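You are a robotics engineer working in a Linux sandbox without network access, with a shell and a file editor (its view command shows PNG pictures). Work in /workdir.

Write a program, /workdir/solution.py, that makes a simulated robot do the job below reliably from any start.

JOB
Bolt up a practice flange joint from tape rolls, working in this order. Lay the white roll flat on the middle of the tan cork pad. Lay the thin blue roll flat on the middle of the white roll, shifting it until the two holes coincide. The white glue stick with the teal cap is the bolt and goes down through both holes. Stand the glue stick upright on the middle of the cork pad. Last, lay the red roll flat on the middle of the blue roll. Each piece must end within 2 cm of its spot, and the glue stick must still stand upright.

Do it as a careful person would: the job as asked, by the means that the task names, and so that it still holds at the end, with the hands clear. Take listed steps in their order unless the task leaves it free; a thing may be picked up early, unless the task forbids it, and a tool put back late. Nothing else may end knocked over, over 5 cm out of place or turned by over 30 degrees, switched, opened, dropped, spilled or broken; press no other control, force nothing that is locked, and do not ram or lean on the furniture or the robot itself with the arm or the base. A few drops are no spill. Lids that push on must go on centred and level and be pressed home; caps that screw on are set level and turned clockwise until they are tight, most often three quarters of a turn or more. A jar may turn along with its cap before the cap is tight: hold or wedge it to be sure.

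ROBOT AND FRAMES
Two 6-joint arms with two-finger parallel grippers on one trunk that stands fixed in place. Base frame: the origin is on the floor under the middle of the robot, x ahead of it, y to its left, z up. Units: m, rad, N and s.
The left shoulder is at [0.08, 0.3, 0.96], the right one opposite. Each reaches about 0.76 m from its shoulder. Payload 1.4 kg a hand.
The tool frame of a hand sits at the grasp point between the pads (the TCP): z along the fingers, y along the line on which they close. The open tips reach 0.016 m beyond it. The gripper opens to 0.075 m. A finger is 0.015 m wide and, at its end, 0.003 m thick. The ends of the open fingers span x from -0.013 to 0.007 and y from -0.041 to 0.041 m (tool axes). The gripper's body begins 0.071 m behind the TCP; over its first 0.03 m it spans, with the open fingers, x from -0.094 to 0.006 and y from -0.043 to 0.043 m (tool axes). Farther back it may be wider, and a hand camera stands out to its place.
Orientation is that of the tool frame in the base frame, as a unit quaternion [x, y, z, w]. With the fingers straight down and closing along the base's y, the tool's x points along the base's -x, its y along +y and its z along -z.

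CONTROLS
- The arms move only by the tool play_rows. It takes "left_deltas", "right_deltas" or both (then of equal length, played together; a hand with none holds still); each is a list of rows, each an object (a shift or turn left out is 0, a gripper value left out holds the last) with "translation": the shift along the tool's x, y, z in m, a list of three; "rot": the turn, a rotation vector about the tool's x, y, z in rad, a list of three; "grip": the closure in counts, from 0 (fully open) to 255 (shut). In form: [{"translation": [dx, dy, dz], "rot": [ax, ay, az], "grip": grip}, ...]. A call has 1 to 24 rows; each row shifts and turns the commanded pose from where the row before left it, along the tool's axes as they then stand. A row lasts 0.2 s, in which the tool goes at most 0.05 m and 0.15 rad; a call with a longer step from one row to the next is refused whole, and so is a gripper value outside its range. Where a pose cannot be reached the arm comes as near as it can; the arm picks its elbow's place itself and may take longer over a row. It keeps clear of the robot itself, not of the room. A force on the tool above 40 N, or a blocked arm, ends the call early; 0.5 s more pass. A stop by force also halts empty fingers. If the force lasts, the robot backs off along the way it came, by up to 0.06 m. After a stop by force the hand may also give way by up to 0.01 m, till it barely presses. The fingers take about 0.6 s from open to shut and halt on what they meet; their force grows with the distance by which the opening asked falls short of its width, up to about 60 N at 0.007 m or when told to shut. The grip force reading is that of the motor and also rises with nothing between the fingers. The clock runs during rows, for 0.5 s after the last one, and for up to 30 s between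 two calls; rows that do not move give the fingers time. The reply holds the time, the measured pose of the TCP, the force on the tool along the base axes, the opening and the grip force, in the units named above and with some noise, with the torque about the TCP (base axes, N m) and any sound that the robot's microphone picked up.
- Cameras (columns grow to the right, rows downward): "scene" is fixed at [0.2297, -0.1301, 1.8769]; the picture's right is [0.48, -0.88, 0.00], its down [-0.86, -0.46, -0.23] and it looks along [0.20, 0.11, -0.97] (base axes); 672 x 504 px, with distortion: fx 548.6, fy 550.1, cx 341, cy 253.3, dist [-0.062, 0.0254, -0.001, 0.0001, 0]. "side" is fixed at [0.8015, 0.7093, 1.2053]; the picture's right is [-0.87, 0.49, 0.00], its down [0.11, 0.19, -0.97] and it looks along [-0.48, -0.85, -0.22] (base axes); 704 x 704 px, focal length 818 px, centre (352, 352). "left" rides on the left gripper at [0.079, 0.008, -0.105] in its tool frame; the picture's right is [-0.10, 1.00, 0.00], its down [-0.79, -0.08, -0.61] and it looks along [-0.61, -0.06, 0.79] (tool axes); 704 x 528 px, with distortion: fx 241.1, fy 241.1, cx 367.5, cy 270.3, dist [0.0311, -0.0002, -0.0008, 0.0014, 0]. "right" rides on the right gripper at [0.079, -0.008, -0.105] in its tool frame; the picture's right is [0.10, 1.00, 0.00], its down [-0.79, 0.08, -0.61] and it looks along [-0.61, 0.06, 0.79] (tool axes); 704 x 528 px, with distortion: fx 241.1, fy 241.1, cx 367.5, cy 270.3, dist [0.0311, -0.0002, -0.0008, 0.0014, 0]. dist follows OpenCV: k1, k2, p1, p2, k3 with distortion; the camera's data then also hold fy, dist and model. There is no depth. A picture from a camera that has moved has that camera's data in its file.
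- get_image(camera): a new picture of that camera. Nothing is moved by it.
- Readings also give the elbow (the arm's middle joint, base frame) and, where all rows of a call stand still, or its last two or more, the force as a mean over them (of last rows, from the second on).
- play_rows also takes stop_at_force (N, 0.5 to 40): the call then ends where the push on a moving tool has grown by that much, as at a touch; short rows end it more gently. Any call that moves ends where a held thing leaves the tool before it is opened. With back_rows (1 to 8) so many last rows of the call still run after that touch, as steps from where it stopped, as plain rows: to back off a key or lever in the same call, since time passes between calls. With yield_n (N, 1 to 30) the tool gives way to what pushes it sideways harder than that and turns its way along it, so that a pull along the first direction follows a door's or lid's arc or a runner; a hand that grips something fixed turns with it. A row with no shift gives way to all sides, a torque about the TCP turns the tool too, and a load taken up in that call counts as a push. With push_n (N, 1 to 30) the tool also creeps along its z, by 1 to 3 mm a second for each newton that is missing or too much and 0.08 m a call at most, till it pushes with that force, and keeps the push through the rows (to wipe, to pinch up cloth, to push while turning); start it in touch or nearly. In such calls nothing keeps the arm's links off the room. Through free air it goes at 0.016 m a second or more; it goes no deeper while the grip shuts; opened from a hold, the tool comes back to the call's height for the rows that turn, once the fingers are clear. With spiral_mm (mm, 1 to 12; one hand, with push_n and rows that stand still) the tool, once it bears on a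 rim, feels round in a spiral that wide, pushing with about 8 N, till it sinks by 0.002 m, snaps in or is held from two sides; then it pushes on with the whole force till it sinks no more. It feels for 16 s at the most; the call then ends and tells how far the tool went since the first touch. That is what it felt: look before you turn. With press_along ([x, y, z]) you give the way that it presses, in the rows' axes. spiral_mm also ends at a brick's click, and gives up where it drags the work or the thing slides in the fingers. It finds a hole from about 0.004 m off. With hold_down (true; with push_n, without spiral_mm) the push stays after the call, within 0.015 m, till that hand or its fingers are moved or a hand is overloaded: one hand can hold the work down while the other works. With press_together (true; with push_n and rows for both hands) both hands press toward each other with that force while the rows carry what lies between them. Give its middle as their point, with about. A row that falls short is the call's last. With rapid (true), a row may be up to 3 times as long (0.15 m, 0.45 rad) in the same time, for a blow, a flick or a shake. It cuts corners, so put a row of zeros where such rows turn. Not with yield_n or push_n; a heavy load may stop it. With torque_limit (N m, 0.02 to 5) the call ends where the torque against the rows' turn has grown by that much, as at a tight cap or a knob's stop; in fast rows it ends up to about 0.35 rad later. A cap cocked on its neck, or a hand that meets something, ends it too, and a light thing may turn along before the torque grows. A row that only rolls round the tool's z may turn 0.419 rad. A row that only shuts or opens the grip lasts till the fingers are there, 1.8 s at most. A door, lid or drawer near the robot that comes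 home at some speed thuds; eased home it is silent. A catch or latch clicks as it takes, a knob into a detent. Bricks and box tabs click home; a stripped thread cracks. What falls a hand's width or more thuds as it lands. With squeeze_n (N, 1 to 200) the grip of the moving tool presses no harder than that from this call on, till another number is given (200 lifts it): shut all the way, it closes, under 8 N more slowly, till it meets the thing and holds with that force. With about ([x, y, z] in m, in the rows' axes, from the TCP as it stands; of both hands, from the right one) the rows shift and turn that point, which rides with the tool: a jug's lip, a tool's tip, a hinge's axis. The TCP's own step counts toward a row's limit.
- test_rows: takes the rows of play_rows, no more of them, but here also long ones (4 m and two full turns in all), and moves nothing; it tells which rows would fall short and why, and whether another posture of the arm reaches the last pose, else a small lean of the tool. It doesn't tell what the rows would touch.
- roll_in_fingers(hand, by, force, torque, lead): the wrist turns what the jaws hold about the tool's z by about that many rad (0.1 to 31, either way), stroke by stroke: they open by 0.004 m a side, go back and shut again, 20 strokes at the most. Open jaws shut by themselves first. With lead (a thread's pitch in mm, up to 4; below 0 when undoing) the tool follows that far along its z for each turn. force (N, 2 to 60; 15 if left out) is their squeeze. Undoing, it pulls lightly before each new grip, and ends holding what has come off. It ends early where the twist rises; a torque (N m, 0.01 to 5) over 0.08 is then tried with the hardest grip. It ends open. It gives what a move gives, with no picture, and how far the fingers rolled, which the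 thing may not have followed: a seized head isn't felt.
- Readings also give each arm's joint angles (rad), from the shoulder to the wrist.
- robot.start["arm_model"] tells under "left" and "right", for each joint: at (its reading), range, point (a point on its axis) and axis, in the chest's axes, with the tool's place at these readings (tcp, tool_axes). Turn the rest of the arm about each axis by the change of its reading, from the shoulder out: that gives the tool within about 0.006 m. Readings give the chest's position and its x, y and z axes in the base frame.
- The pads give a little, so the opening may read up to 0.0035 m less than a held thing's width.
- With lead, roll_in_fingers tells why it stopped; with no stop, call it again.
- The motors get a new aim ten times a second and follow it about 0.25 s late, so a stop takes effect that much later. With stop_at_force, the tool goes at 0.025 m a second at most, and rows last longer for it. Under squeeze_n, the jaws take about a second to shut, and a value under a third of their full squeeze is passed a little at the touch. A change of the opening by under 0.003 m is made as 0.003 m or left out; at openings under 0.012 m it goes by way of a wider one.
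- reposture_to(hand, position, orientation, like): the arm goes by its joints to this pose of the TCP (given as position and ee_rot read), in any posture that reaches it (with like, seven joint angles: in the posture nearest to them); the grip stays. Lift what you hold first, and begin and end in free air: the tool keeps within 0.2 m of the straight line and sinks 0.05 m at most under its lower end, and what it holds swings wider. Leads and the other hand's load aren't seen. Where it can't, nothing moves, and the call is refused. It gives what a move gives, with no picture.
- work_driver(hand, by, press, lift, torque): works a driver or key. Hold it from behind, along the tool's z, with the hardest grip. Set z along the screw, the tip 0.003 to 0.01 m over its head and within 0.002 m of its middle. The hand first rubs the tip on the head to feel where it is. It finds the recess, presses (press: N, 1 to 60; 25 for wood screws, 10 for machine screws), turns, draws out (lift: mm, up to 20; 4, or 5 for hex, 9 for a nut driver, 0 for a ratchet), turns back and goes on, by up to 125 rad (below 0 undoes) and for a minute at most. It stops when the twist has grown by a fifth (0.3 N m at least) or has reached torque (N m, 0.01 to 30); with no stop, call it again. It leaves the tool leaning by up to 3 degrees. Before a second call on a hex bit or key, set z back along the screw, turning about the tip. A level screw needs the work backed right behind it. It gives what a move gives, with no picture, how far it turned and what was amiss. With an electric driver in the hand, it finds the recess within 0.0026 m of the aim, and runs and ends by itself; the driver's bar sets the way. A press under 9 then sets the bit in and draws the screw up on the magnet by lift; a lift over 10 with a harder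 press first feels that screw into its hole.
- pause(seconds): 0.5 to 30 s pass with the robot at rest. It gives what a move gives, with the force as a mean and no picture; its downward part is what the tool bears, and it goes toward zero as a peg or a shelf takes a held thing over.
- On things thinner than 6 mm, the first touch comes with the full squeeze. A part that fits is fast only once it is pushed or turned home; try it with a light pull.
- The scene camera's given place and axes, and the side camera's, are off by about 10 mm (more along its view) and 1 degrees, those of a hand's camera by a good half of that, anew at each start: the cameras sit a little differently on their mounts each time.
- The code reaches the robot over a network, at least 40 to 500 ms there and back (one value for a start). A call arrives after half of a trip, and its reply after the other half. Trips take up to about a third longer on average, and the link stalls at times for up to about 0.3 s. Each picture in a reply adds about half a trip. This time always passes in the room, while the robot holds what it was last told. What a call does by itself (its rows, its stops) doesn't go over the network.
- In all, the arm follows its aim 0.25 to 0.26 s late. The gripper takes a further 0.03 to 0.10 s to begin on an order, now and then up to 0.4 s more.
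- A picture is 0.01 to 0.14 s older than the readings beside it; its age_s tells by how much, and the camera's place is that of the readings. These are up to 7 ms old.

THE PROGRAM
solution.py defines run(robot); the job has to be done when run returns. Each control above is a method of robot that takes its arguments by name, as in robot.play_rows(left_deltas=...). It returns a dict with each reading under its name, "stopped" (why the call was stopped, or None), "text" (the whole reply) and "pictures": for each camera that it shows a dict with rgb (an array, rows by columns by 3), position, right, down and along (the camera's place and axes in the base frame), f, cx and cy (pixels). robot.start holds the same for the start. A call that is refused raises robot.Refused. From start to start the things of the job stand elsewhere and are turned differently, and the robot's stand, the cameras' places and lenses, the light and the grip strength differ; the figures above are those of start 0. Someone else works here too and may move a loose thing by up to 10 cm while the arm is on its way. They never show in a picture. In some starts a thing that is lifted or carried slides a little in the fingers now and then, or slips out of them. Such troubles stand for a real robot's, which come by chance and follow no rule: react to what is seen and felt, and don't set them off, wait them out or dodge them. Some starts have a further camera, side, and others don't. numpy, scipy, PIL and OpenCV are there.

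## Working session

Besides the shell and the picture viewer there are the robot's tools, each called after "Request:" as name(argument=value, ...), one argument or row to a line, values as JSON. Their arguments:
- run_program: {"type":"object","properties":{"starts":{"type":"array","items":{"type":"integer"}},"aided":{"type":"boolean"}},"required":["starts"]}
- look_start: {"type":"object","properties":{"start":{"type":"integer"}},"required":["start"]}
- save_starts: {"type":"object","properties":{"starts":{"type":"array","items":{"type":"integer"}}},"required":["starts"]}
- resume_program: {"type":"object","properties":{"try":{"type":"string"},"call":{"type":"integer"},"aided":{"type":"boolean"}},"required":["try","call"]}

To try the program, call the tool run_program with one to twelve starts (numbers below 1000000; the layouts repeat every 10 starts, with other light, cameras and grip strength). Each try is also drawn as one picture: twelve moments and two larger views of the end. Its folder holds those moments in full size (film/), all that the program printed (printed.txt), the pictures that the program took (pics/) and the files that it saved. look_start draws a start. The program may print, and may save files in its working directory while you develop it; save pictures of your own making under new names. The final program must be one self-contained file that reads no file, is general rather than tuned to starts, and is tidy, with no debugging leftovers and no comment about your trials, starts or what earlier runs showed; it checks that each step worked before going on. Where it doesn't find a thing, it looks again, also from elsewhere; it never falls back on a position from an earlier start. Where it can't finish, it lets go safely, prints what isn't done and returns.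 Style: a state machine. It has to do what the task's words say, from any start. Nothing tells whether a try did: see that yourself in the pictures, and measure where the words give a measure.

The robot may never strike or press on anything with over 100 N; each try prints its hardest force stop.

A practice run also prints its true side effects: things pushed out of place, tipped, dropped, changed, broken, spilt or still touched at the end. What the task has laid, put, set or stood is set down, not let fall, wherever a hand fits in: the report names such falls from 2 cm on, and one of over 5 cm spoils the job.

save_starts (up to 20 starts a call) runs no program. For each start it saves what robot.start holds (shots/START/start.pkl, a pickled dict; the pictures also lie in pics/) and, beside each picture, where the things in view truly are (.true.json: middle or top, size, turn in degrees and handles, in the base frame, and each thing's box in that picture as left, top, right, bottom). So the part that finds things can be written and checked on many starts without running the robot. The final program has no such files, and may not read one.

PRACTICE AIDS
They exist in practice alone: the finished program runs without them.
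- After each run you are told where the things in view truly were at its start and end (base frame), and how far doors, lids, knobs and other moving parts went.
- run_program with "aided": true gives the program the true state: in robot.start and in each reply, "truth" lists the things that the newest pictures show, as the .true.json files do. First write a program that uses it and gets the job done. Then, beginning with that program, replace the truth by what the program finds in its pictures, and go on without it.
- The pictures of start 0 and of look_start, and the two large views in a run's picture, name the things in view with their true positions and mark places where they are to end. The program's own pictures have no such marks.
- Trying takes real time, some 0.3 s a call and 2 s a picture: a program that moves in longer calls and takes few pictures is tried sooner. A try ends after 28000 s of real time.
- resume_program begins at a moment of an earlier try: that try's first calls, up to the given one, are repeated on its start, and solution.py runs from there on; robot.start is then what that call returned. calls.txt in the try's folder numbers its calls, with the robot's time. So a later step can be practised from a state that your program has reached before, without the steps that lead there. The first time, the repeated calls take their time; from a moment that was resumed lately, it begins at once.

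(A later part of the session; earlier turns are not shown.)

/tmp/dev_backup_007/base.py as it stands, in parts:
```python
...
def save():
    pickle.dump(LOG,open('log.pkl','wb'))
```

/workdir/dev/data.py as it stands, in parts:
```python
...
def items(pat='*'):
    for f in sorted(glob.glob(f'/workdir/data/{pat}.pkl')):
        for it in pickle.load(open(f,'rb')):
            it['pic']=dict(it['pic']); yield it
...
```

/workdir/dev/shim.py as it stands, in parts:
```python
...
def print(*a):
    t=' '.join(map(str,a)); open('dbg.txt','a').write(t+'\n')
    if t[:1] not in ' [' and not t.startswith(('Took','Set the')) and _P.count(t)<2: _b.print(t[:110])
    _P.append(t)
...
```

Request:
run_program(
  starts=[400,401,402,403,404,405,406,407,408,409,410,411],
)

```text
start 400: the program ran to its end; ended at 234 s after 147 calls; force stops 0; side effects: none; picture: runs/024_start400/film.png
truly, at the start (base frame, m): parcel tape roll middle [0.433, -0.212, 0.924], turned 81.0 degrees; cork pad middle [0.469, -0.045, 0.904], turned -106.0 degrees; masking tape middle [0.617, 0.064, 0.912], turned -79.0 degrees; glue stick middle [0.42, 0.265, 0.948], turned -14.0 degrees; parcel tape roll middle [0.586, -0.268, 0.924], turned -98.0 degrees; wax sponge middle [0.53, 0.224, 0.916]; care cards drawer middle [0.542, -0.46, 0.755], slid to 0.0 (shut 0.0, open 0.32); swing tags drawer middle [0.542, 0.08, 0.755], slid to 0.0 (shut 0.0, open 0.32); open wax tin middle [0.7, 0.31, 0.908], turned -180.0 degrees
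truly, at the end (base frame, m): parcel tape roll middle [0.464, -0.045, 0.932], turned 101.0 degrees; cork pad middle [0.469, -0.045, 0.904], turned -106.0 degrees; masking tape middle [0.465, -0.045, 0.968], turned -86.0 degrees; glue stick middle [0.473, -0.048, 0.956], turned -54.0 degrees; parcel tape roll middle [0.469, -0.044, 1.005], turned -57.0 degrees; wax sponge middle [0.53, 0.224, 0.916]; care cards drawer middle [0.542, -0.46, 0.755], slid to 0.0 (shut 0.0, open 0.32)
truly, parts that move: care cards drawer slides from 0 (shut) to 320 (open) mm: 0 at the start, 0 to 0 on the way, 0 at the end; swing tags drawer slides from 0 (shut) to 320 (open) mm: 0 at the start, 0 to 0 on the way, 0 at the end; sensitivity dial turns from 0 (shut) to 70 (open) degrees: -0 at the start, -0 to -0 on the way, -0 at the end
Took the white roll with the right hand.
Set the white roll down.
Took the blue roll with the left hand.
Trouble: the left arm stopped: stopped in row 12 (left hand): the held thing left the tool; the commanded pose is now the measured one.
The blue roll has slipped out of the fingers.
Took the blue roll with the right hand.
Set the blue roll down.
Took the glue stick with the left hand.
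Set the glue stick down.
Took the red roll with the right hand.
Set the red roll down.
The joint is done.

start 401: the program ran to its end; ended at 386 s after 227 calls; force stops 0; side effects: none; picture: runs/024_start401/film.png
truly, at the start (base frame, m): parcel tape roll middle [0.551, -0.145, 0.924], turned 171.0 degrees; cork pad middle [0.59, 0.01, 0.904], turned -165.0 degrees; masking tape middle [0.639, 0.17, 0.912], turned -163.0 degrees; glue stick middle [0.52, 0.155, 0.948], turned 139.0 degrees; parcel tape roll middle [0.754, -0.226, 0.924], turned 150.0 degrees; wax sponge middle [0.599, 0.3, 0.916]; care cards drawer middle [0.642, -0.46, 0.755], slid to 0.0 (shut 0.0, open 0.32); swing tags drawer middle [0.642, 0.08, 0.755], slid to 0.0 (shut 0.0, open 0.32); open wax tin middle [0.8, 0.31, 0.908], turned -180.0 degrees
truly, at the end (base frame, m): parcel tape roll middle [0.594, 0.011, 0.932], turned -163.0 degrees; cork pad middle [0.59, 0.01, 0.904], turned -165.0 degrees; masking tape middle [0.598, 0.01, 0.968], turned -158.0 degrees; glue stick middle [0.594, 0.008, 0.956], turned 109.0 degrees; parcel tape roll middle [0.6, 0.01, 1.005], turned -174.0 degrees; wax sponge middle [0.599, 0.3, 0.916]
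truly, parts that move: care cards drawer slides from 0 (shut) to 320 (open) mm: 0 at the start, 0 to 0 on the way, 0 at the end; swing tags drawer slides from 0 (shut) to 320 (open) mm: 0 at the start, 0 to 0 on the way, 0 at the end; sensitivity dial turns from 0 (shut) to 70 (open) degrees: -0 at the start, -0 to -0 on the way, -0 at the end
Took the white roll with the right hand.
Set the white roll down.
Took the blue roll with the left hand.
Trouble: the left arm stopped: stopped in row 11 (left hand): the held thing left the tool; the commanded pose is now the measured one.
The blue roll has slipped out of the fingers.
Took the blue roll with the left hand.
Trouble: the left arm stopped: stopped in row 9 (left hand): the held thing left the tool; the commanded pose is now the measured one.
The blue roll has slipped out of the fingers.
Took the blue roll with the left hand.
Set the blue roll down.
Took the glue stick with the left hand.
Set the glue stick down.
Drew the red roll nearer.
Took the red roll with the right hand.
Trouble: the right arm stopped: stopped in row 12 (right hand): the held thing left the tool; the commanded pose is now the measured one.
The red roll has slipped out of the fingers.
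Took the red roll with the right hand.
Set the red roll down.
The joint is done.

start 402: the program ran to its end; ended at 247 s after 158 calls; force stops 0; side effects: none; picture: runs/024_start402/film.png
truly, at the start (base frame, m): parcel tape roll middle [0.548, -0.228, 0.924], turned -84.0 degrees; cork pad middle [0.57, -0.055, 0.904], turned 21.0 degrees; masking tape middle [0.546, 0.103, 0.912], turned -25.0 degrees; glue stick middle [0.515, 0.234, 0.948], turned 90.0 degrees; parcel tape roll middle [0.779, -0.178, 0.924], turned 170.0 degrees; wax sponge middle [0.63, 0.246, 0.916]; care cards drawer middle [0.642, -0.56, 0.755], slid to 0.0 (shut 0.0, open 0.32); swing tags drawer middle [0.642, -0.02, 0.755], slid to 0.0 (shut 0.0, open 0.32); open wax tin middle [0.8, 0.21, 0.908], turned -180.0 degrees
truly, at the end (base frame, m): parcel tape roll middle [0.571, -0.055, 0.932], turned -62.0 degrees; cork pad middle [0.57, -0.055, 0.904], turned 21.0 degrees; masking tape middle [0.576, -0.052, 0.968], turned -51.0 degrees; glue stick middle [0.574, -0.06, 0.956], turned 67.0 degrees; parcel tape roll middle [0.58, -0.05, 1.005], turned -147.0 degrees; wax sponge middle [0.63, 0.246, 0.916]
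truly, parts that move: care cards drawer slides from 0 (shut) to 320 (open) mm: 0 at the start, 0 to 0 on the way, 0 at the end; swing tags drawer slides from 0 (shut) to 320 (open) mm: 0 at the start, 0 to 0 on the way, 0 at the end
Took the white roll with the right hand.
Set the white roll down.
Took the blue roll with the right hand.
Set the blue roll down.
Took the glue stick with the left hand.
Set the glue stick down.
Drew the red roll nearer.
Drew the red roll nearer.
Took the red roll with the right hand.
Set the red roll down.
The joint is done.

start 403: the program ran to its end; ended at 269 s after 159 calls; force stops 0; side effects: none; picture: runs/024_start403/film.png
truly, at the start (base frame, m): parcel tape roll middle [0.547, -0.286, 0.924], turned -84.0 degrees; cork pad middle [0.644, -0.109, 0.904], turned -84.0 degrees; masking tape middle [0.653, 0.066, 0.912], turned 155.0 degrees; glue stick middle [0.54, 0.02, 0.948], turned 16.0 degrees; parcel tape roll middle [0.815, -0.302, 0.924], turned -142.0 degrees; wax sponge middle [0.63, 0.211, 0.916]; swing tags drawer middle [0.642, 0.03, 0.755], slid to 0.0 (shut 0.0, open 0.32); open wax tin middle [0.8, 0.26, 0.908], turned -180.0 degrees; care cards drawer middle [0.642, -0.51, 0.755], slid to 0.0 (shut 0.0, open 0.32)
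truly, at the end (base frame, m): parcel tape roll middle [0.647, -0.108, 0.932], turned -49.0 degrees; cork pad middle [0.644, -0.109, 0.904], turned -84.0 degrees; masking tape middle [0.65, -0.108, 0.968], turned 155.0 degrees; glue stick middle [0.65, -0.107, 0.956], turned 1.0 degrees; parcel tape roll middle [0.651, -0.108, 1.005], turned -124.0 degrees; wax sponge middle [0.63, 0.211, 0.916]
truly, parts that move: swing tags drawer slides from 0 (shut) to 320 (open) mm: 0 at the start, 0 to 0 on the way, 0 at the end; care cards drawer slides from 0 (shut) to 320 (open) mm: 0 at the start, 0 to 0 on the way, 0 at the end; sensitivity dial turns from 0 (shut) to 70 (open) degrees: -0 at the start, -0 to -0 on the way, -0 at the end; needle detector switch turns from -7 (shut) to 7 (open) degrees: -7 at the start, -7 to -7 on the way, -7 at the end
Took the white roll with the right hand.
Set the white roll down.
Drew the blue roll nearer.
Took the blue roll with the right hand.
Set the blue roll down.
Took the glue stick with the right hand.
Set the glue stick down.
Drew the red roll nearer.
Took the red roll with the right hand.
Set the red roll down.
The joint is done.

start 404: the program ran to its end; ended at 247 s after 142 calls; force stops 0; side effects: none; picture: runs/024_start404/film.png
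truly, at the start (base frame, m): parcel tape roll middle [0.586, -0.178, 0.924], turned 121.0 degrees; cork pad middle [0.601, 0.007, 0.904], turned 89.0 degrees; masking tape middle [0.663, 0.162, 0.912], turned -108.0 degrees; glue stick middle [0.561, 0.235, 0.948], turned -24.0 degrees; parcel tape roll middle [0.756, -0.242, 0.924], turned -137.0 degrees; wax sponge middle [0.68, 0.296, 0.916]; care cards drawer middle [0.692, -0.51, 0.755], slid to 0.0 (shut 0.0, open 0.32); swing tags drawer middle [0.692, 0.03, 0.755], slid to 0.0 (shut 0.0, open 0.32)
truly, at the end (base frame, m): parcel tape roll middle [0.604, 0.006, 0.932], turned 150.0 degrees; cork pad middle [0.601, 0.007, 0.904], turned 89.0 degrees; masking tape middle [0.606, 0.003, 0.968], turned -135.0 degrees; glue stick middle [0.608, 0.005, 0.956], turned -49.0 degrees; parcel tape roll middle [0.609, 0.002, 1.005], turned -106.0 degrees
truly, parts that move: care cards drawer slides from 0 (shut) to 320 (open) mm: 0 at the start, 0 to 0 on the way, 0 at the end; swing tags drawer slides from 0 (shut) to 320 (open) mm: 0 at the start, 0 to 0 on the way, 0 at the end; sensitivity dial turns from 0 (shut) to 70 (open) degrees: -0 at the start, -0 to -0 on the way, -0 at the end
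Took the white roll with the right hand.
Set the white roll down.
Took the blue roll with the left hand.
Set the blue roll down.
Took the glue stick with the left hand.
Set the glue stick down.
Drew the red roll nearer.
Took the red roll with the right hand.
Set the red roll down.
The joint is done.

start 405: the program ran to its end; ended at 215 s after 143 calls; force stops 0; side effects: none; picture: runs/024_start405/film.png
truly, at the start (base frame, m): parcel tape roll middle [0.55, -0.145, 0.924], turned -58.0 degrees; cork pad middle [0.527, 0.033, 0.904], turned 80.0 degrees; masking tape middle [0.592, 0.209, 0.912], turned 39.0 degrees; glue stick middle [0.557, 0.323, 0.948], turned 50.0 degrees; parcel tape roll middle [0.766, -0.136, 0.924], turned 151.0 degrees; wax sponge middle [0.661, 0.35, 0.916]; care cards drawer middle [0.642, -0.41, 0.755], slid to 0.0 (shut 0.0, open 0.32); swing tags drawer middle [0.642, 0.13, 0.755], slid to 0.0 (shut 0.0, open 0.32); open wax tin middle [0.8, 0.36, 0.908], turned -180.0 degrees
truly, at the end (base frame, m): parcel tape roll middle [0.531, 0.035, 0.932], turned -33.0 degrees; cork pad middle [0.527, 0.033, 0.904], turned 80.0 degrees; masking tape middle [0.532, 0.034, 0.968], turned 13.0 degrees; glue stick middle [0.533, 0.03, 0.956], turned 21.0 degrees; parcel tape roll middle [0.534, 0.036, 1.005], turned 175.0 degrees; wax sponge middle [0.661, 0.35, 0.916]; care cards drawer middle [0.642, -0.41, 0.755], slid to 0.0 (shut 0.0, open 0.32)
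truly, parts that move: care cards drawer slides from 0 (shut) to 320 (open) mm: 0 at the start, 0 to 0 on the way, 0 at the end; swing tags drawer slides from 0 (shut) to 320 (open) mm: 0 at the start, 0 to 0 on the way, 0 at the end; sensitivity dial turns from 0 (shut) to 70 (open) degrees: -0 at the start, -0 to -0 on the way, -0 at the end
Took the white roll with the right hand.
Set the white roll down.
Took the blue roll with the left hand.
Set the blue roll down.
Took the glue stick with the left hand.
Set the glue stick down.
Drew the red roll nearer.
Took the red roll with the right hand.
Set the red roll down.
The joint is done.

start 406: the program ran to its end; ended at 209 s after 129 calls; force stops 0; side effects: none; picture: runs/024_start406/film.png
truly, at the start (base frame, m): parcel tape roll middle [0.539, -0.287, 0.924], turned -3.0 degrees; cork pad middle [0.448, -0.092, 0.904], turned -112.0 degrees; masking tape middle [0.63, 0.0, 0.912], turned -143.0 degrees; glue stick middle [0.472, 0.225, 0.948], turned -177.0 degrees; parcel tape roll middle [0.692, -0.316, 0.924], turned -79.0 degrees; wax sponge middle [0.602, 0.2, 0.916]; care cards drawer middle [0.542, -0.56, 0.755], slid to 0.0 (shut 0.0, open 0.32); swing tags drawer middle [0.542, -0.02, 0.755], slid to 0.0 (shut 0.0, open 0.32); open wax tin middle [0.7, 0.21, 0.908], turned -180.0 degrees
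truly, at the end (base frame, m): parcel tape roll middle [0.449, -0.09, 0.932], turned 22.0 degrees; cork pad middle [0.448, -0.092, 0.904], turned -112.0 degrees; masking tape middle [0.451, -0.092, 0.968], turned -176.0 degrees; glue stick middle [0.452, -0.092, 0.956], turned 153.0 degrees; parcel tape roll middle [0.456, -0.089, 1.005], turned -56.0 degrees; care cards drawer middle [0.542, -0.56, 0.755], slid to 0.0 (shut 0.0, open 0.32); wax sponge middle [0.602, 0.2, 0.916]
truly, parts that move: care cards drawer slides from 0 (shut) to 320 (open) mm: 0 at the start, 0 to 0 on the way, 0 at the end; swing tags drawer slides from 0 (shut) to 320 (open) mm: 0 at the start, 0 to 0 on the way, 0 at the end; sensitivity dial turns from 0 (shut) to 70 (open) degrees: -0 at the start, -0 to -0 on the way, -0 at the end
Took the white roll with the right hand.
Set the white roll down.
Took the blue roll with the left hand.
Set the blue roll down.
Took the glue stick with the left hand.
Set the glue stick down.
Took the red roll with the right hand.
Set the red roll down.
The joint is done.

start 407: the program ran to its end; ended at 277 s after 158 calls; force stops 0; side effects: none; picture: runs/024_start407/film.png
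truly, at the start (base frame, m): parcel tape roll middle [0.533, -0.199, 0.924], turned -6.0 degrees; cork pad middle [0.562, -0.018, 0.904], turned 175.0 degrees; masking tape middle [0.693, 0.178, 0.912], turned 84.0 degrees; glue stick middle [0.525, 0.192, 0.948], turned -176.0 degrees; parcel tape roll middle [0.802, -0.106, 0.924], turned -127.0 degrees; wax sponge middle [0.658, 0.3, 0.916]; care cards drawer middle [0.642, -0.46, 0.755], slid to 0.0 (shut 0.0, open 0.32); swing tags drawer middle [0.642, 0.08, 0.755], slid to 0.0 (shut 0.0, open 0.32); open wax tin middle [0.8, 0.31, 0.908], turned -180.0 degrees
truly, at the end (base frame, m): parcel tape roll middle [0.565, -0.016, 0.932], turned 26.0 degrees; cork pad middle [0.562, -0.018, 0.904], turned 175.0 degrees; masking tape middle [0.569, -0.021, 0.968], turned 85.0 degrees; glue stick middle [0.565, -0.019, 0.956], turned 168.0 degrees; parcel tape roll middle [0.574, -0.017, 1.005], turned -119.0 degrees; wax sponge middle [0.658, 0.3, 0.916]
truly, parts that move: care cards drawer slides from 0 (shut) to 320 (open) mm: 0 at the start, 0 to 0 on the way, 0 at the end; swing tags drawer slides from 0 (shut) to 320 (open) mm: 0 at the start, 0 to 0 on the way, 0 at the end
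Took the white roll with the right hand.
Set the white roll down.
Took the blue roll with the left hand.
Set the blue roll down.
Took the glue stick with the left hand.
Set the glue stick down.
Drew the red roll nearer.
Took the red roll with the right hand.
Set the red roll down.
The joint is done.

start 408: the program ran to its end; ended at 225 s after 131 calls; force stops 0; side effects: none; picture: runs/024_start408/film.png
truly, at the start (base frame, m): parcel tape roll middle [0.545, -0.218, 0.924], turned -57.0 degrees; cork pad middle [0.539, -0.062, 0.904], turned -95.0 degrees; masking tape middle [0.552, 0.094, 0.912], turned 59.0 degrees; glue stick middle [0.661, 0.173, 0.948], turned -53.0 degrees; parcel tape roll middle [0.701, -0.162, 0.924], turned 86.0 degrees; wax sponge middle [0.63, 0.26, 0.916]; care cards drawer middle [0.642, -0.41, 0.755], slid to 0.0 (shut 0.0, open 0.32); swing tags drawer middle [0.642, 0.13, 0.755], slid to 0.0 (shut 0.0, open 0.32); open wax tin middle [0.8, 0.36, 0.908], turned -180.0 degrees
truly, at the end (base frame, m): parcel tape roll middle [0.542, -0.062, 0.932], turned -26.0 degrees; cork pad middle [0.539, -0.062, 0.904], turned -95.0 degrees; masking tape middle [0.543, -0.064, 0.968], turned 62.0 degrees; glue stick middle [0.54, -0.069, 0.956], turned -83.0 degrees; parcel tape roll middle [0.543, -0.064, 1.005], turned 86.0 degrees; wax sponge middle [0.63, 0.26, 0.916]
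truly, parts that move: care cards drawer slides from 0 (shut) to 320 (open) mm: 0 at the start, 0 to 0 on the way, 0 at the end; swing tags drawer slides from 0 (shut) to 320 (open) mm: 0 at the start, 0 to 0 on the way, 0 at the end
Took the white roll with the right hand.
Set the white roll down.
Took the blue roll with the left hand.
Set the blue roll down.
Took the glue stick with the left hand.
Set the glue stick down.
Took the red roll with the right hand.
Set the red roll down.
The joint is done.

start 409: the program ran to its end; ended at 267 s after 144 calls; force stops 0; side effects: none; picture: runs/024_start409/film.png
truly, at the start (base frame, m): parcel tape roll middle [0.58, -0.184, 0.924], turned 180.0 degrees; cork pad middle [0.621, -0.025, 0.904], turned 174.0 degrees; masking tape middle [0.634, 0.104, 0.912], turned -91.0 degrees; glue stick middle [0.58, 0.218, 0.948], turned -74.0 degrees; parcel tape roll middle [0.813, -0.176, 0.924], turned -53.0 degrees; wax sponge middle [0.641, 0.3, 0.916]; care cards drawer middle [0.692, -0.46, 0.755], slid to 0.0 (shut 0.0, open 0.32); swing tags drawer middle [0.692, 0.08, 0.755], slid to 0.0 (shut 0.0, open 0.32)
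truly, at the end (base frame, m): parcel tape roll middle [0.623, -0.025, 0.932], turned 177.0 degrees; cork pad middle [0.621, -0.025, 0.904], turned 174.0 degrees; masking tape middle [0.625, -0.027, 0.968], turned -131.0 degrees; glue stick middle [0.623, -0.029, 0.956], turned -93.0 degrees; parcel tape roll middle [0.624, -0.024, 1.005], turned -51.0 degrees; wax sponge middle [0.641, 0.3, 0.916]
truly, parts that move: care cards drawer slides from 0 (shut) to 320 (open) mm: 0 at the start, 0 to 0 on the way, 0 at the end; swing tags drawer slides from 0 (shut) to 320 (open) mm: 0 at the start, 0 to 0 on the way, 0 at the end; sensitivity dial turns from 0 (shut) to 70 (open) degrees: -0 at the start, -0 to -0 on the way, -0 at the end
Took the white roll with the right hand.
Set the white roll down.
Took the blue roll with the left hand.
Set the blue roll down.
Took the glue stick with the left hand.
Set the glue stick down.
Drew the red roll nearer.
Took the red roll with the right hand.
Set the red roll down.
The joint is done.

start 410: the program ran to its end; ended at 196 s after 133 calls; force stops 0; side effects: none; picture: runs/024_start410/film.png
truly, at the start (base frame, m): parcel tape roll middle [0.433, -0.212, 0.924], turned 81.0 degrees; cork pad middle [0.469, -0.045, 0.904], turned -106.0 degrees; masking tape middle [0.617, 0.064, 0.912], turned -79.0 degrees; glue stick middle [0.42, 0.265, 0.948], turned -14.0 degrees; parcel tape roll middle [0.586, -0.268, 0.924], turned -98.0 degrees; wax sponge middle [0.53, 0.224, 0.916]; care cards drawer middle [0.542, -0.46, 0.755], slid to 0.0 (shut 0.0, open 0.32); swing tags drawer middle [0.542, 0.08, 0.755], slid to 0.0 (shut 0.0, open 0.32); open wax tin middle [0.7, 0.31, 0.908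], turned -180.0 degrees
truly, at the end (base frame, m): parcel tape roll middle [0.471, -0.043, 0.932], turned 97.0 degrees; cork pad middle [0.469, -0.045, 0.904], turned -106.0 degrees; masking tape middle [0.473, -0.044, 0.968], turned -110.0 degrees; glue stick middle [0.471, -0.048, 0.956], turned -49.0 degrees; parcel tape roll middle [0.474, -0.044, 1.005], turned -86.0 degrees; wax sponge middle [0.53, 0.224, 0.916]; care cards drawer middle [0.542, -0.46, 0.755], slid to 0.0 (shut 0.0, open 0.32)
truly, parts that move: care cards drawer slides from 0 (shut) to 320 (open) mm: 0 at the start, 0 to 0 on the way, 0 at the end; swing tags drawer slides from 0 (shut) to 320 (open) mm: 0 at the start, 0 to 0 on the way, 0 at the end; sensitivity dial turns from 0 (shut) to 70 (open) degrees: -0 at the start, -0 to -0 on the way, -0 at the end
Took the white roll with the right hand.
Set the white roll down.
Took the blue roll with the left hand.
Set the blue roll down.
Took the glue stick with the left hand.
Set the glue stick down.
Took the red roll with the right hand.
Set the red roll down.
The joint is done.

start 411: the program ran to its end; ended at 248 s after 162 calls; force stops 0; side effects: none; picture: runs/024_start411/film.png
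truly, at the start (base frame, m): parcel tape roll middle [0.551, -0.145, 0.924], turned 171.0 degrees; cork pad middle [0.59, 0.01, 0.904], turned -165.0 degrees; masking tape middle [0.639, 0.17, 0.912], turned -163.0 degrees; glue stick middle [0.52, 0.155, 0.948], turned 139.0 degrees; parcel tape roll middle [0.754, -0.226, 0.924], turned 150.0 degrees; wax sponge middle [0.599, 0.3, 0.916]; care cards drawer middle [0.642, -0.46, 0.755], slid to 0.0 (shut 0.0, open 0.32); swing tags drawer middle [0.642, 0.08, 0.755], slid to 0.0 (shut 0.0, open 0.32); open wax tin middle [0.8, 0.31, 0.908], turned -180.0 degrees
truly, at the end (base frame, m): parcel tape roll middle [0.593, 0.011, 0.932], turned -160.0 degrees; cork pad middle [0.59, 0.01, 0.904], turned -165.0 degrees; masking tape middle [0.595, 0.01, 0.968], turned 141.0 degrees; glue stick middle [0.594, 0.011, 0.956], turned 124.0 degrees; parcel tape roll middle [0.597, 0.013, 1.005], turned -159.0 degrees; wax sponge middle [0.599, 0.3, 0.916]
truly, parts that move: care cards drawer slides from 0 (shut) to 320 (open) mm: 0 at the start, 0 to 0 on the way, 0 at the end; swing tags drawer slides from 0 (shut) to 320 (open) mm: 0 at the start, 0 to 0 on the way, 0 at the end; sensitivity dial turns from 0 (shut) to 70 (open) degrees: -0 at the start, -0 to -0 on the way, -0 at the end
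Took the white roll with the right hand.
Set the white roll down.
Took the blue roll with the left hand.
Set the blue roll down.
Took the glue stick with the right hand.
Set the glue stick down.
Drew the red roll nearer.
Took the red roll with the right hand.
Set the red roll down.
The joint is done.
```

```bash
cd /workdir && cat > dev/meas024.py <<'EOF'
import numpy as np
# pad, white, blue, stick, red as reported at the end
E={400:[(.469,-.045),(.464,-.045),(.465,-.045),(.473,-.048),(.469,-.044)],
401:[(.59,.01),(.594,.011),(.598,.01),(.594,.008),(.6,.01)],
402:[(.57,-.055),(.571,-.055),(.576,-.052),(.574,-.06),(.58,-.05)],
403:[(.644,-.109),(.647,-.108),(.65,-.108),(.65,-.107),(.651,-.108)],
404:[(.601,.007),(.604,.006),(.606,.003),(.608,.005),(.609,.002)],
405:[(.527,.033),(.531,.035),(.532,.034),(.533,.03),(.534,.036)],
406:[(.448,-.092),(.449,-.09),(.451,-.092),(.452,-.092),(.456,-.089)],
407:[(.562,-.018),(.565,-.016),(.569,-.021),(.565,-.019),(.574,-.017)],
408:[(.539,-.062),(.542,-.062),(.543,-.064),(.54,-.069),(.543,-.064)],
409:[(.621,-.025),(.623,-.025),(.625,-.027),(.623,-.029),(.624,-.024)],
410:[(.469,-.045),(.471,-.043),(.473,-.044),(.471,-.048),(.474,-.044)],
411:[(.59,.01),(.593,.011),(.595,.01),(.594,.011),(.597,.013)]}
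m=0
for s,v in E.items():
    p,w,b,k,r=map(np.array,v)
    e=[np.linalg.norm(x)*1000 for x in (w-p,b-w,k-p,r-b)]
    m=max(m,*e)
    print(s,np.round(e,1),'red-pad',round(np.linalg.norm(r-p)*1000,1))
print('max',m)
EOF
python dev/meas024.py; ls runs/024_start401 runs/024_start401/film; md5sum solution.py
```

```text
400 [5.  1.  5.  4.1] red-pad 1.0
401 [4.1 4.1 4.5 2. ] red-pad 10.0
402 [1.  5.8 6.4 4.5] red-pad 11.2
403 [3.2 3.  6.3 1. ] red-pad 7.1
404 [3.2 3.6 7.3 3.2] red-pad 9.4
405 [4.5 1.4 6.7 2.8] red-pad 7.6
406 [2.2 2.8 4.  5.8] red-pad 8.5
407 [3.6 6.4 3.2 6.4] red-pad 12.0
408 [3.  2.2 7.1 0. ] red-pad 4.5
409 [2.  2.8 4.5 3.2] red-pad 3.2
410 [2.8 2.2 3.6 1. ] red-pad 5.1
411 [3.2 2.2 4.1 3.6] red-pad 7.6
max 7.280109889280524
runs/024_start401:
calls.txt
film
film.png
pics
printed.txt
solution.py

runs/024_start401/film:
00_0s.png
01_21s.png
02_50s.png
03_70s.png
04_103s.png
05_123s.png
06_169s.png
07_201s.png
08_259s.png
09_307s.png
10_369s.png
11_386s.png
4753500e2a685474d8093c10441c7f28  solution.py
```

View /workdir/runs/024_start401/film.png

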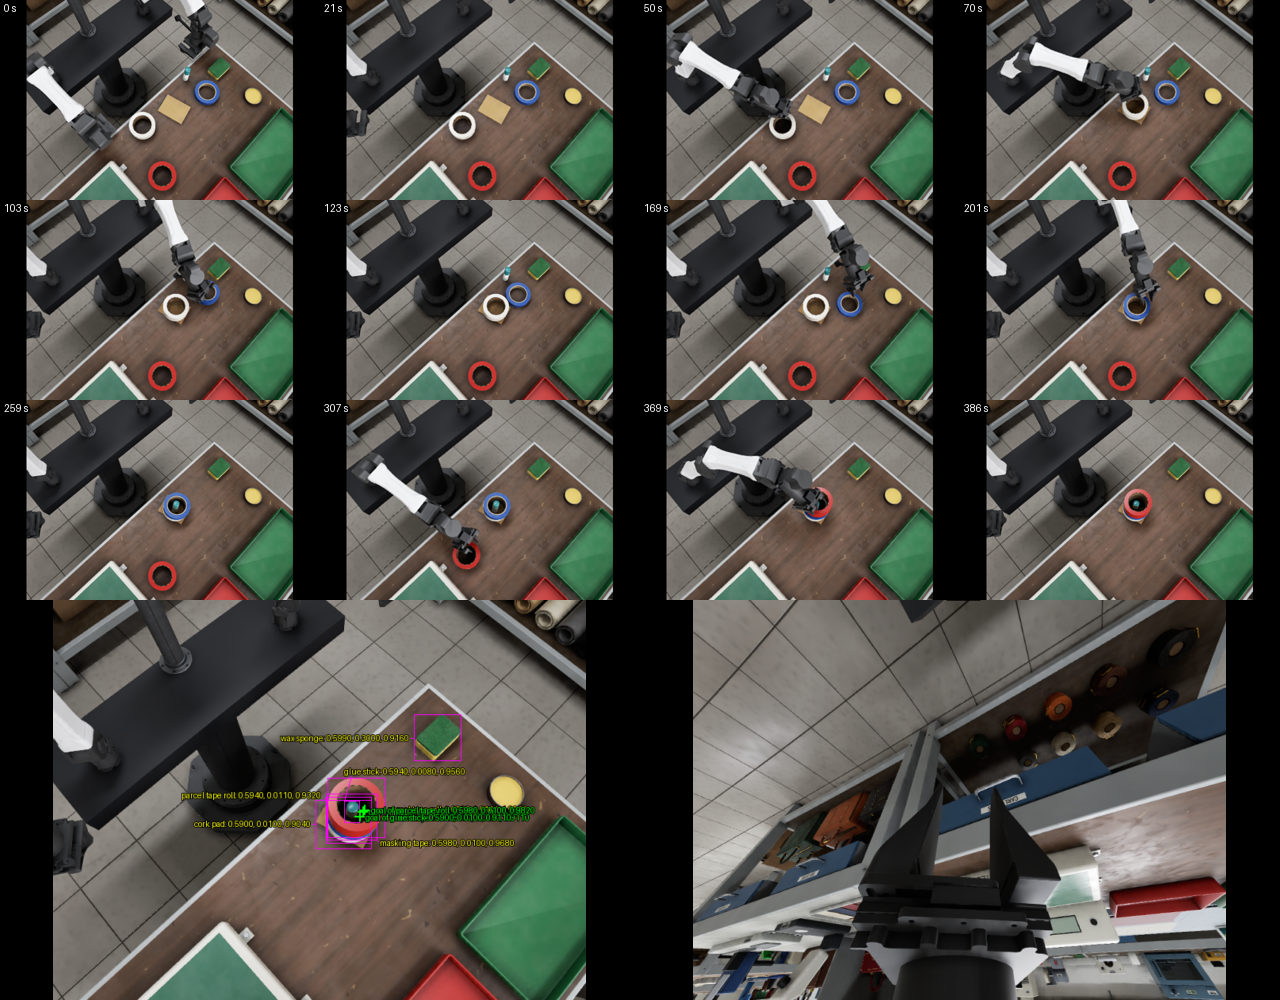

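```bash
cd /workdir && python - <<'EOF'
import glob
from PIL import Image, ImageDraw
W,H=448,336
M=Image.new('RGB',(4*W,3*H))
for k,s in enumerate(range(400,412)):
    f=sorted(glob.glob(f'runs/024_start{s}/film/11_*.png'))[0]
    im=Image.open(f).convert('RGB').resize((W,H))
    ImageDraw.Draw(im).text((4,4),str(s),fill=(255,255,0))
    M.paste(im,((k%4)*W,(k//4)*H))
M.save('ends024.png')
EOF
```

```text
(no output)
```

View /workdir/ends024.png

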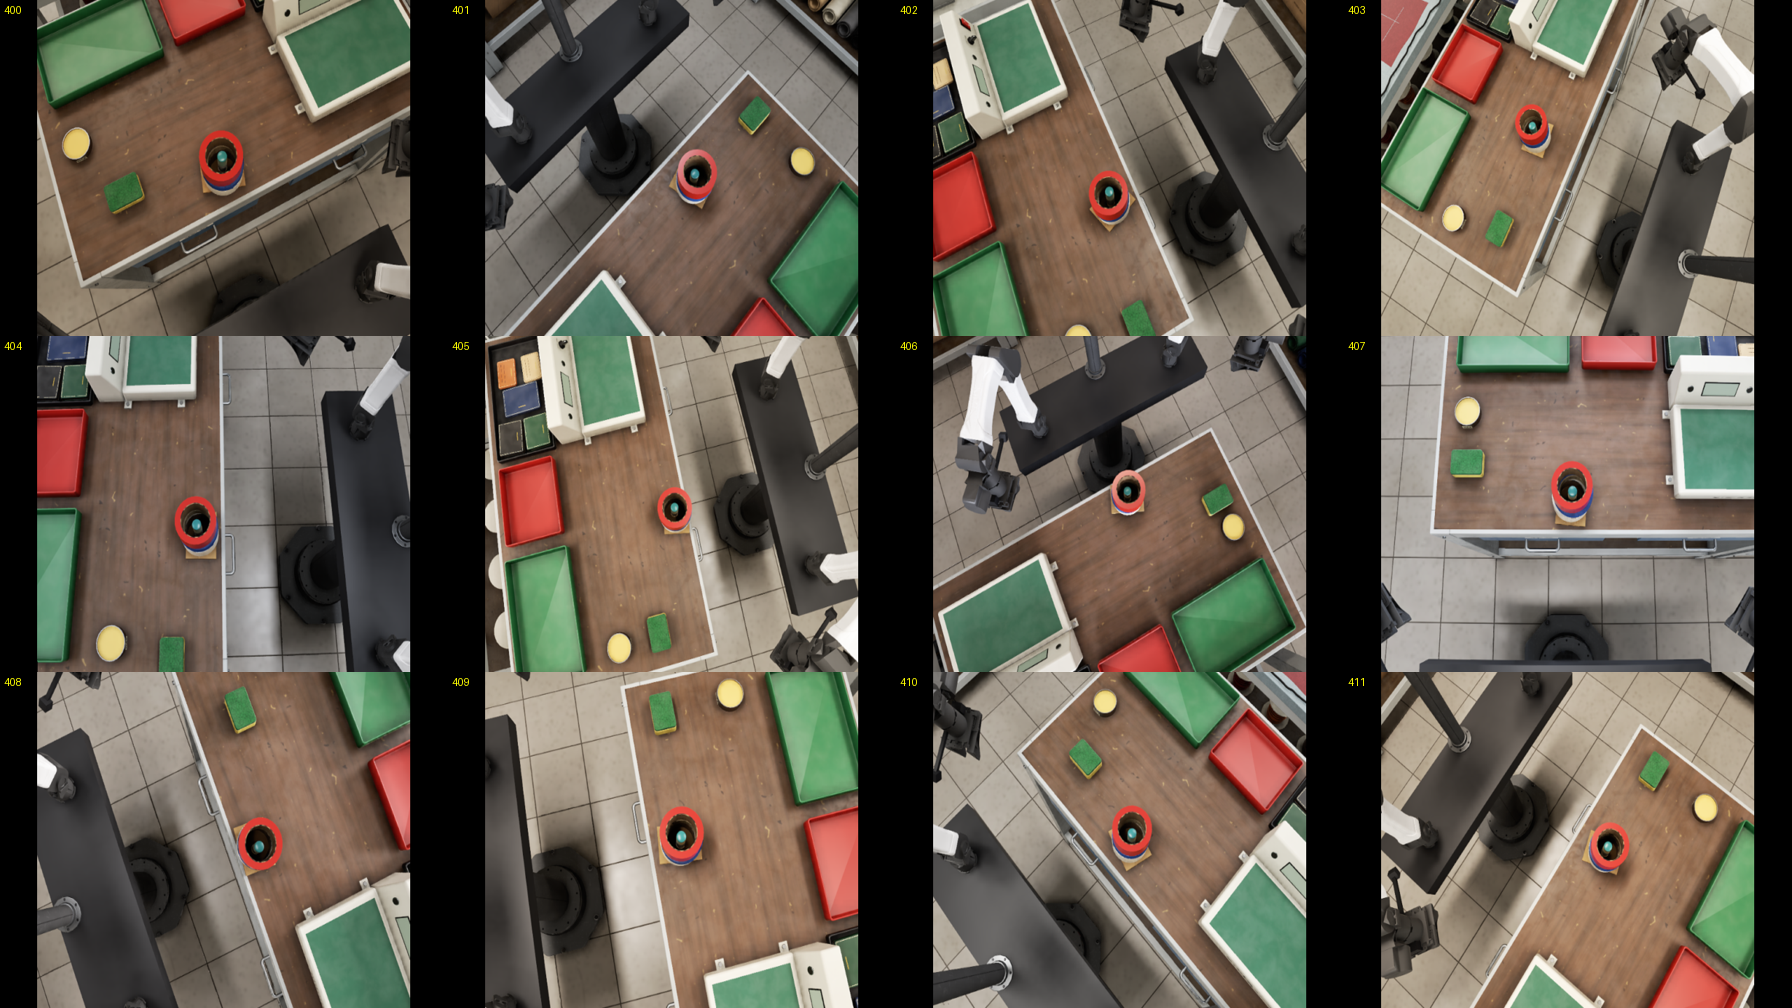

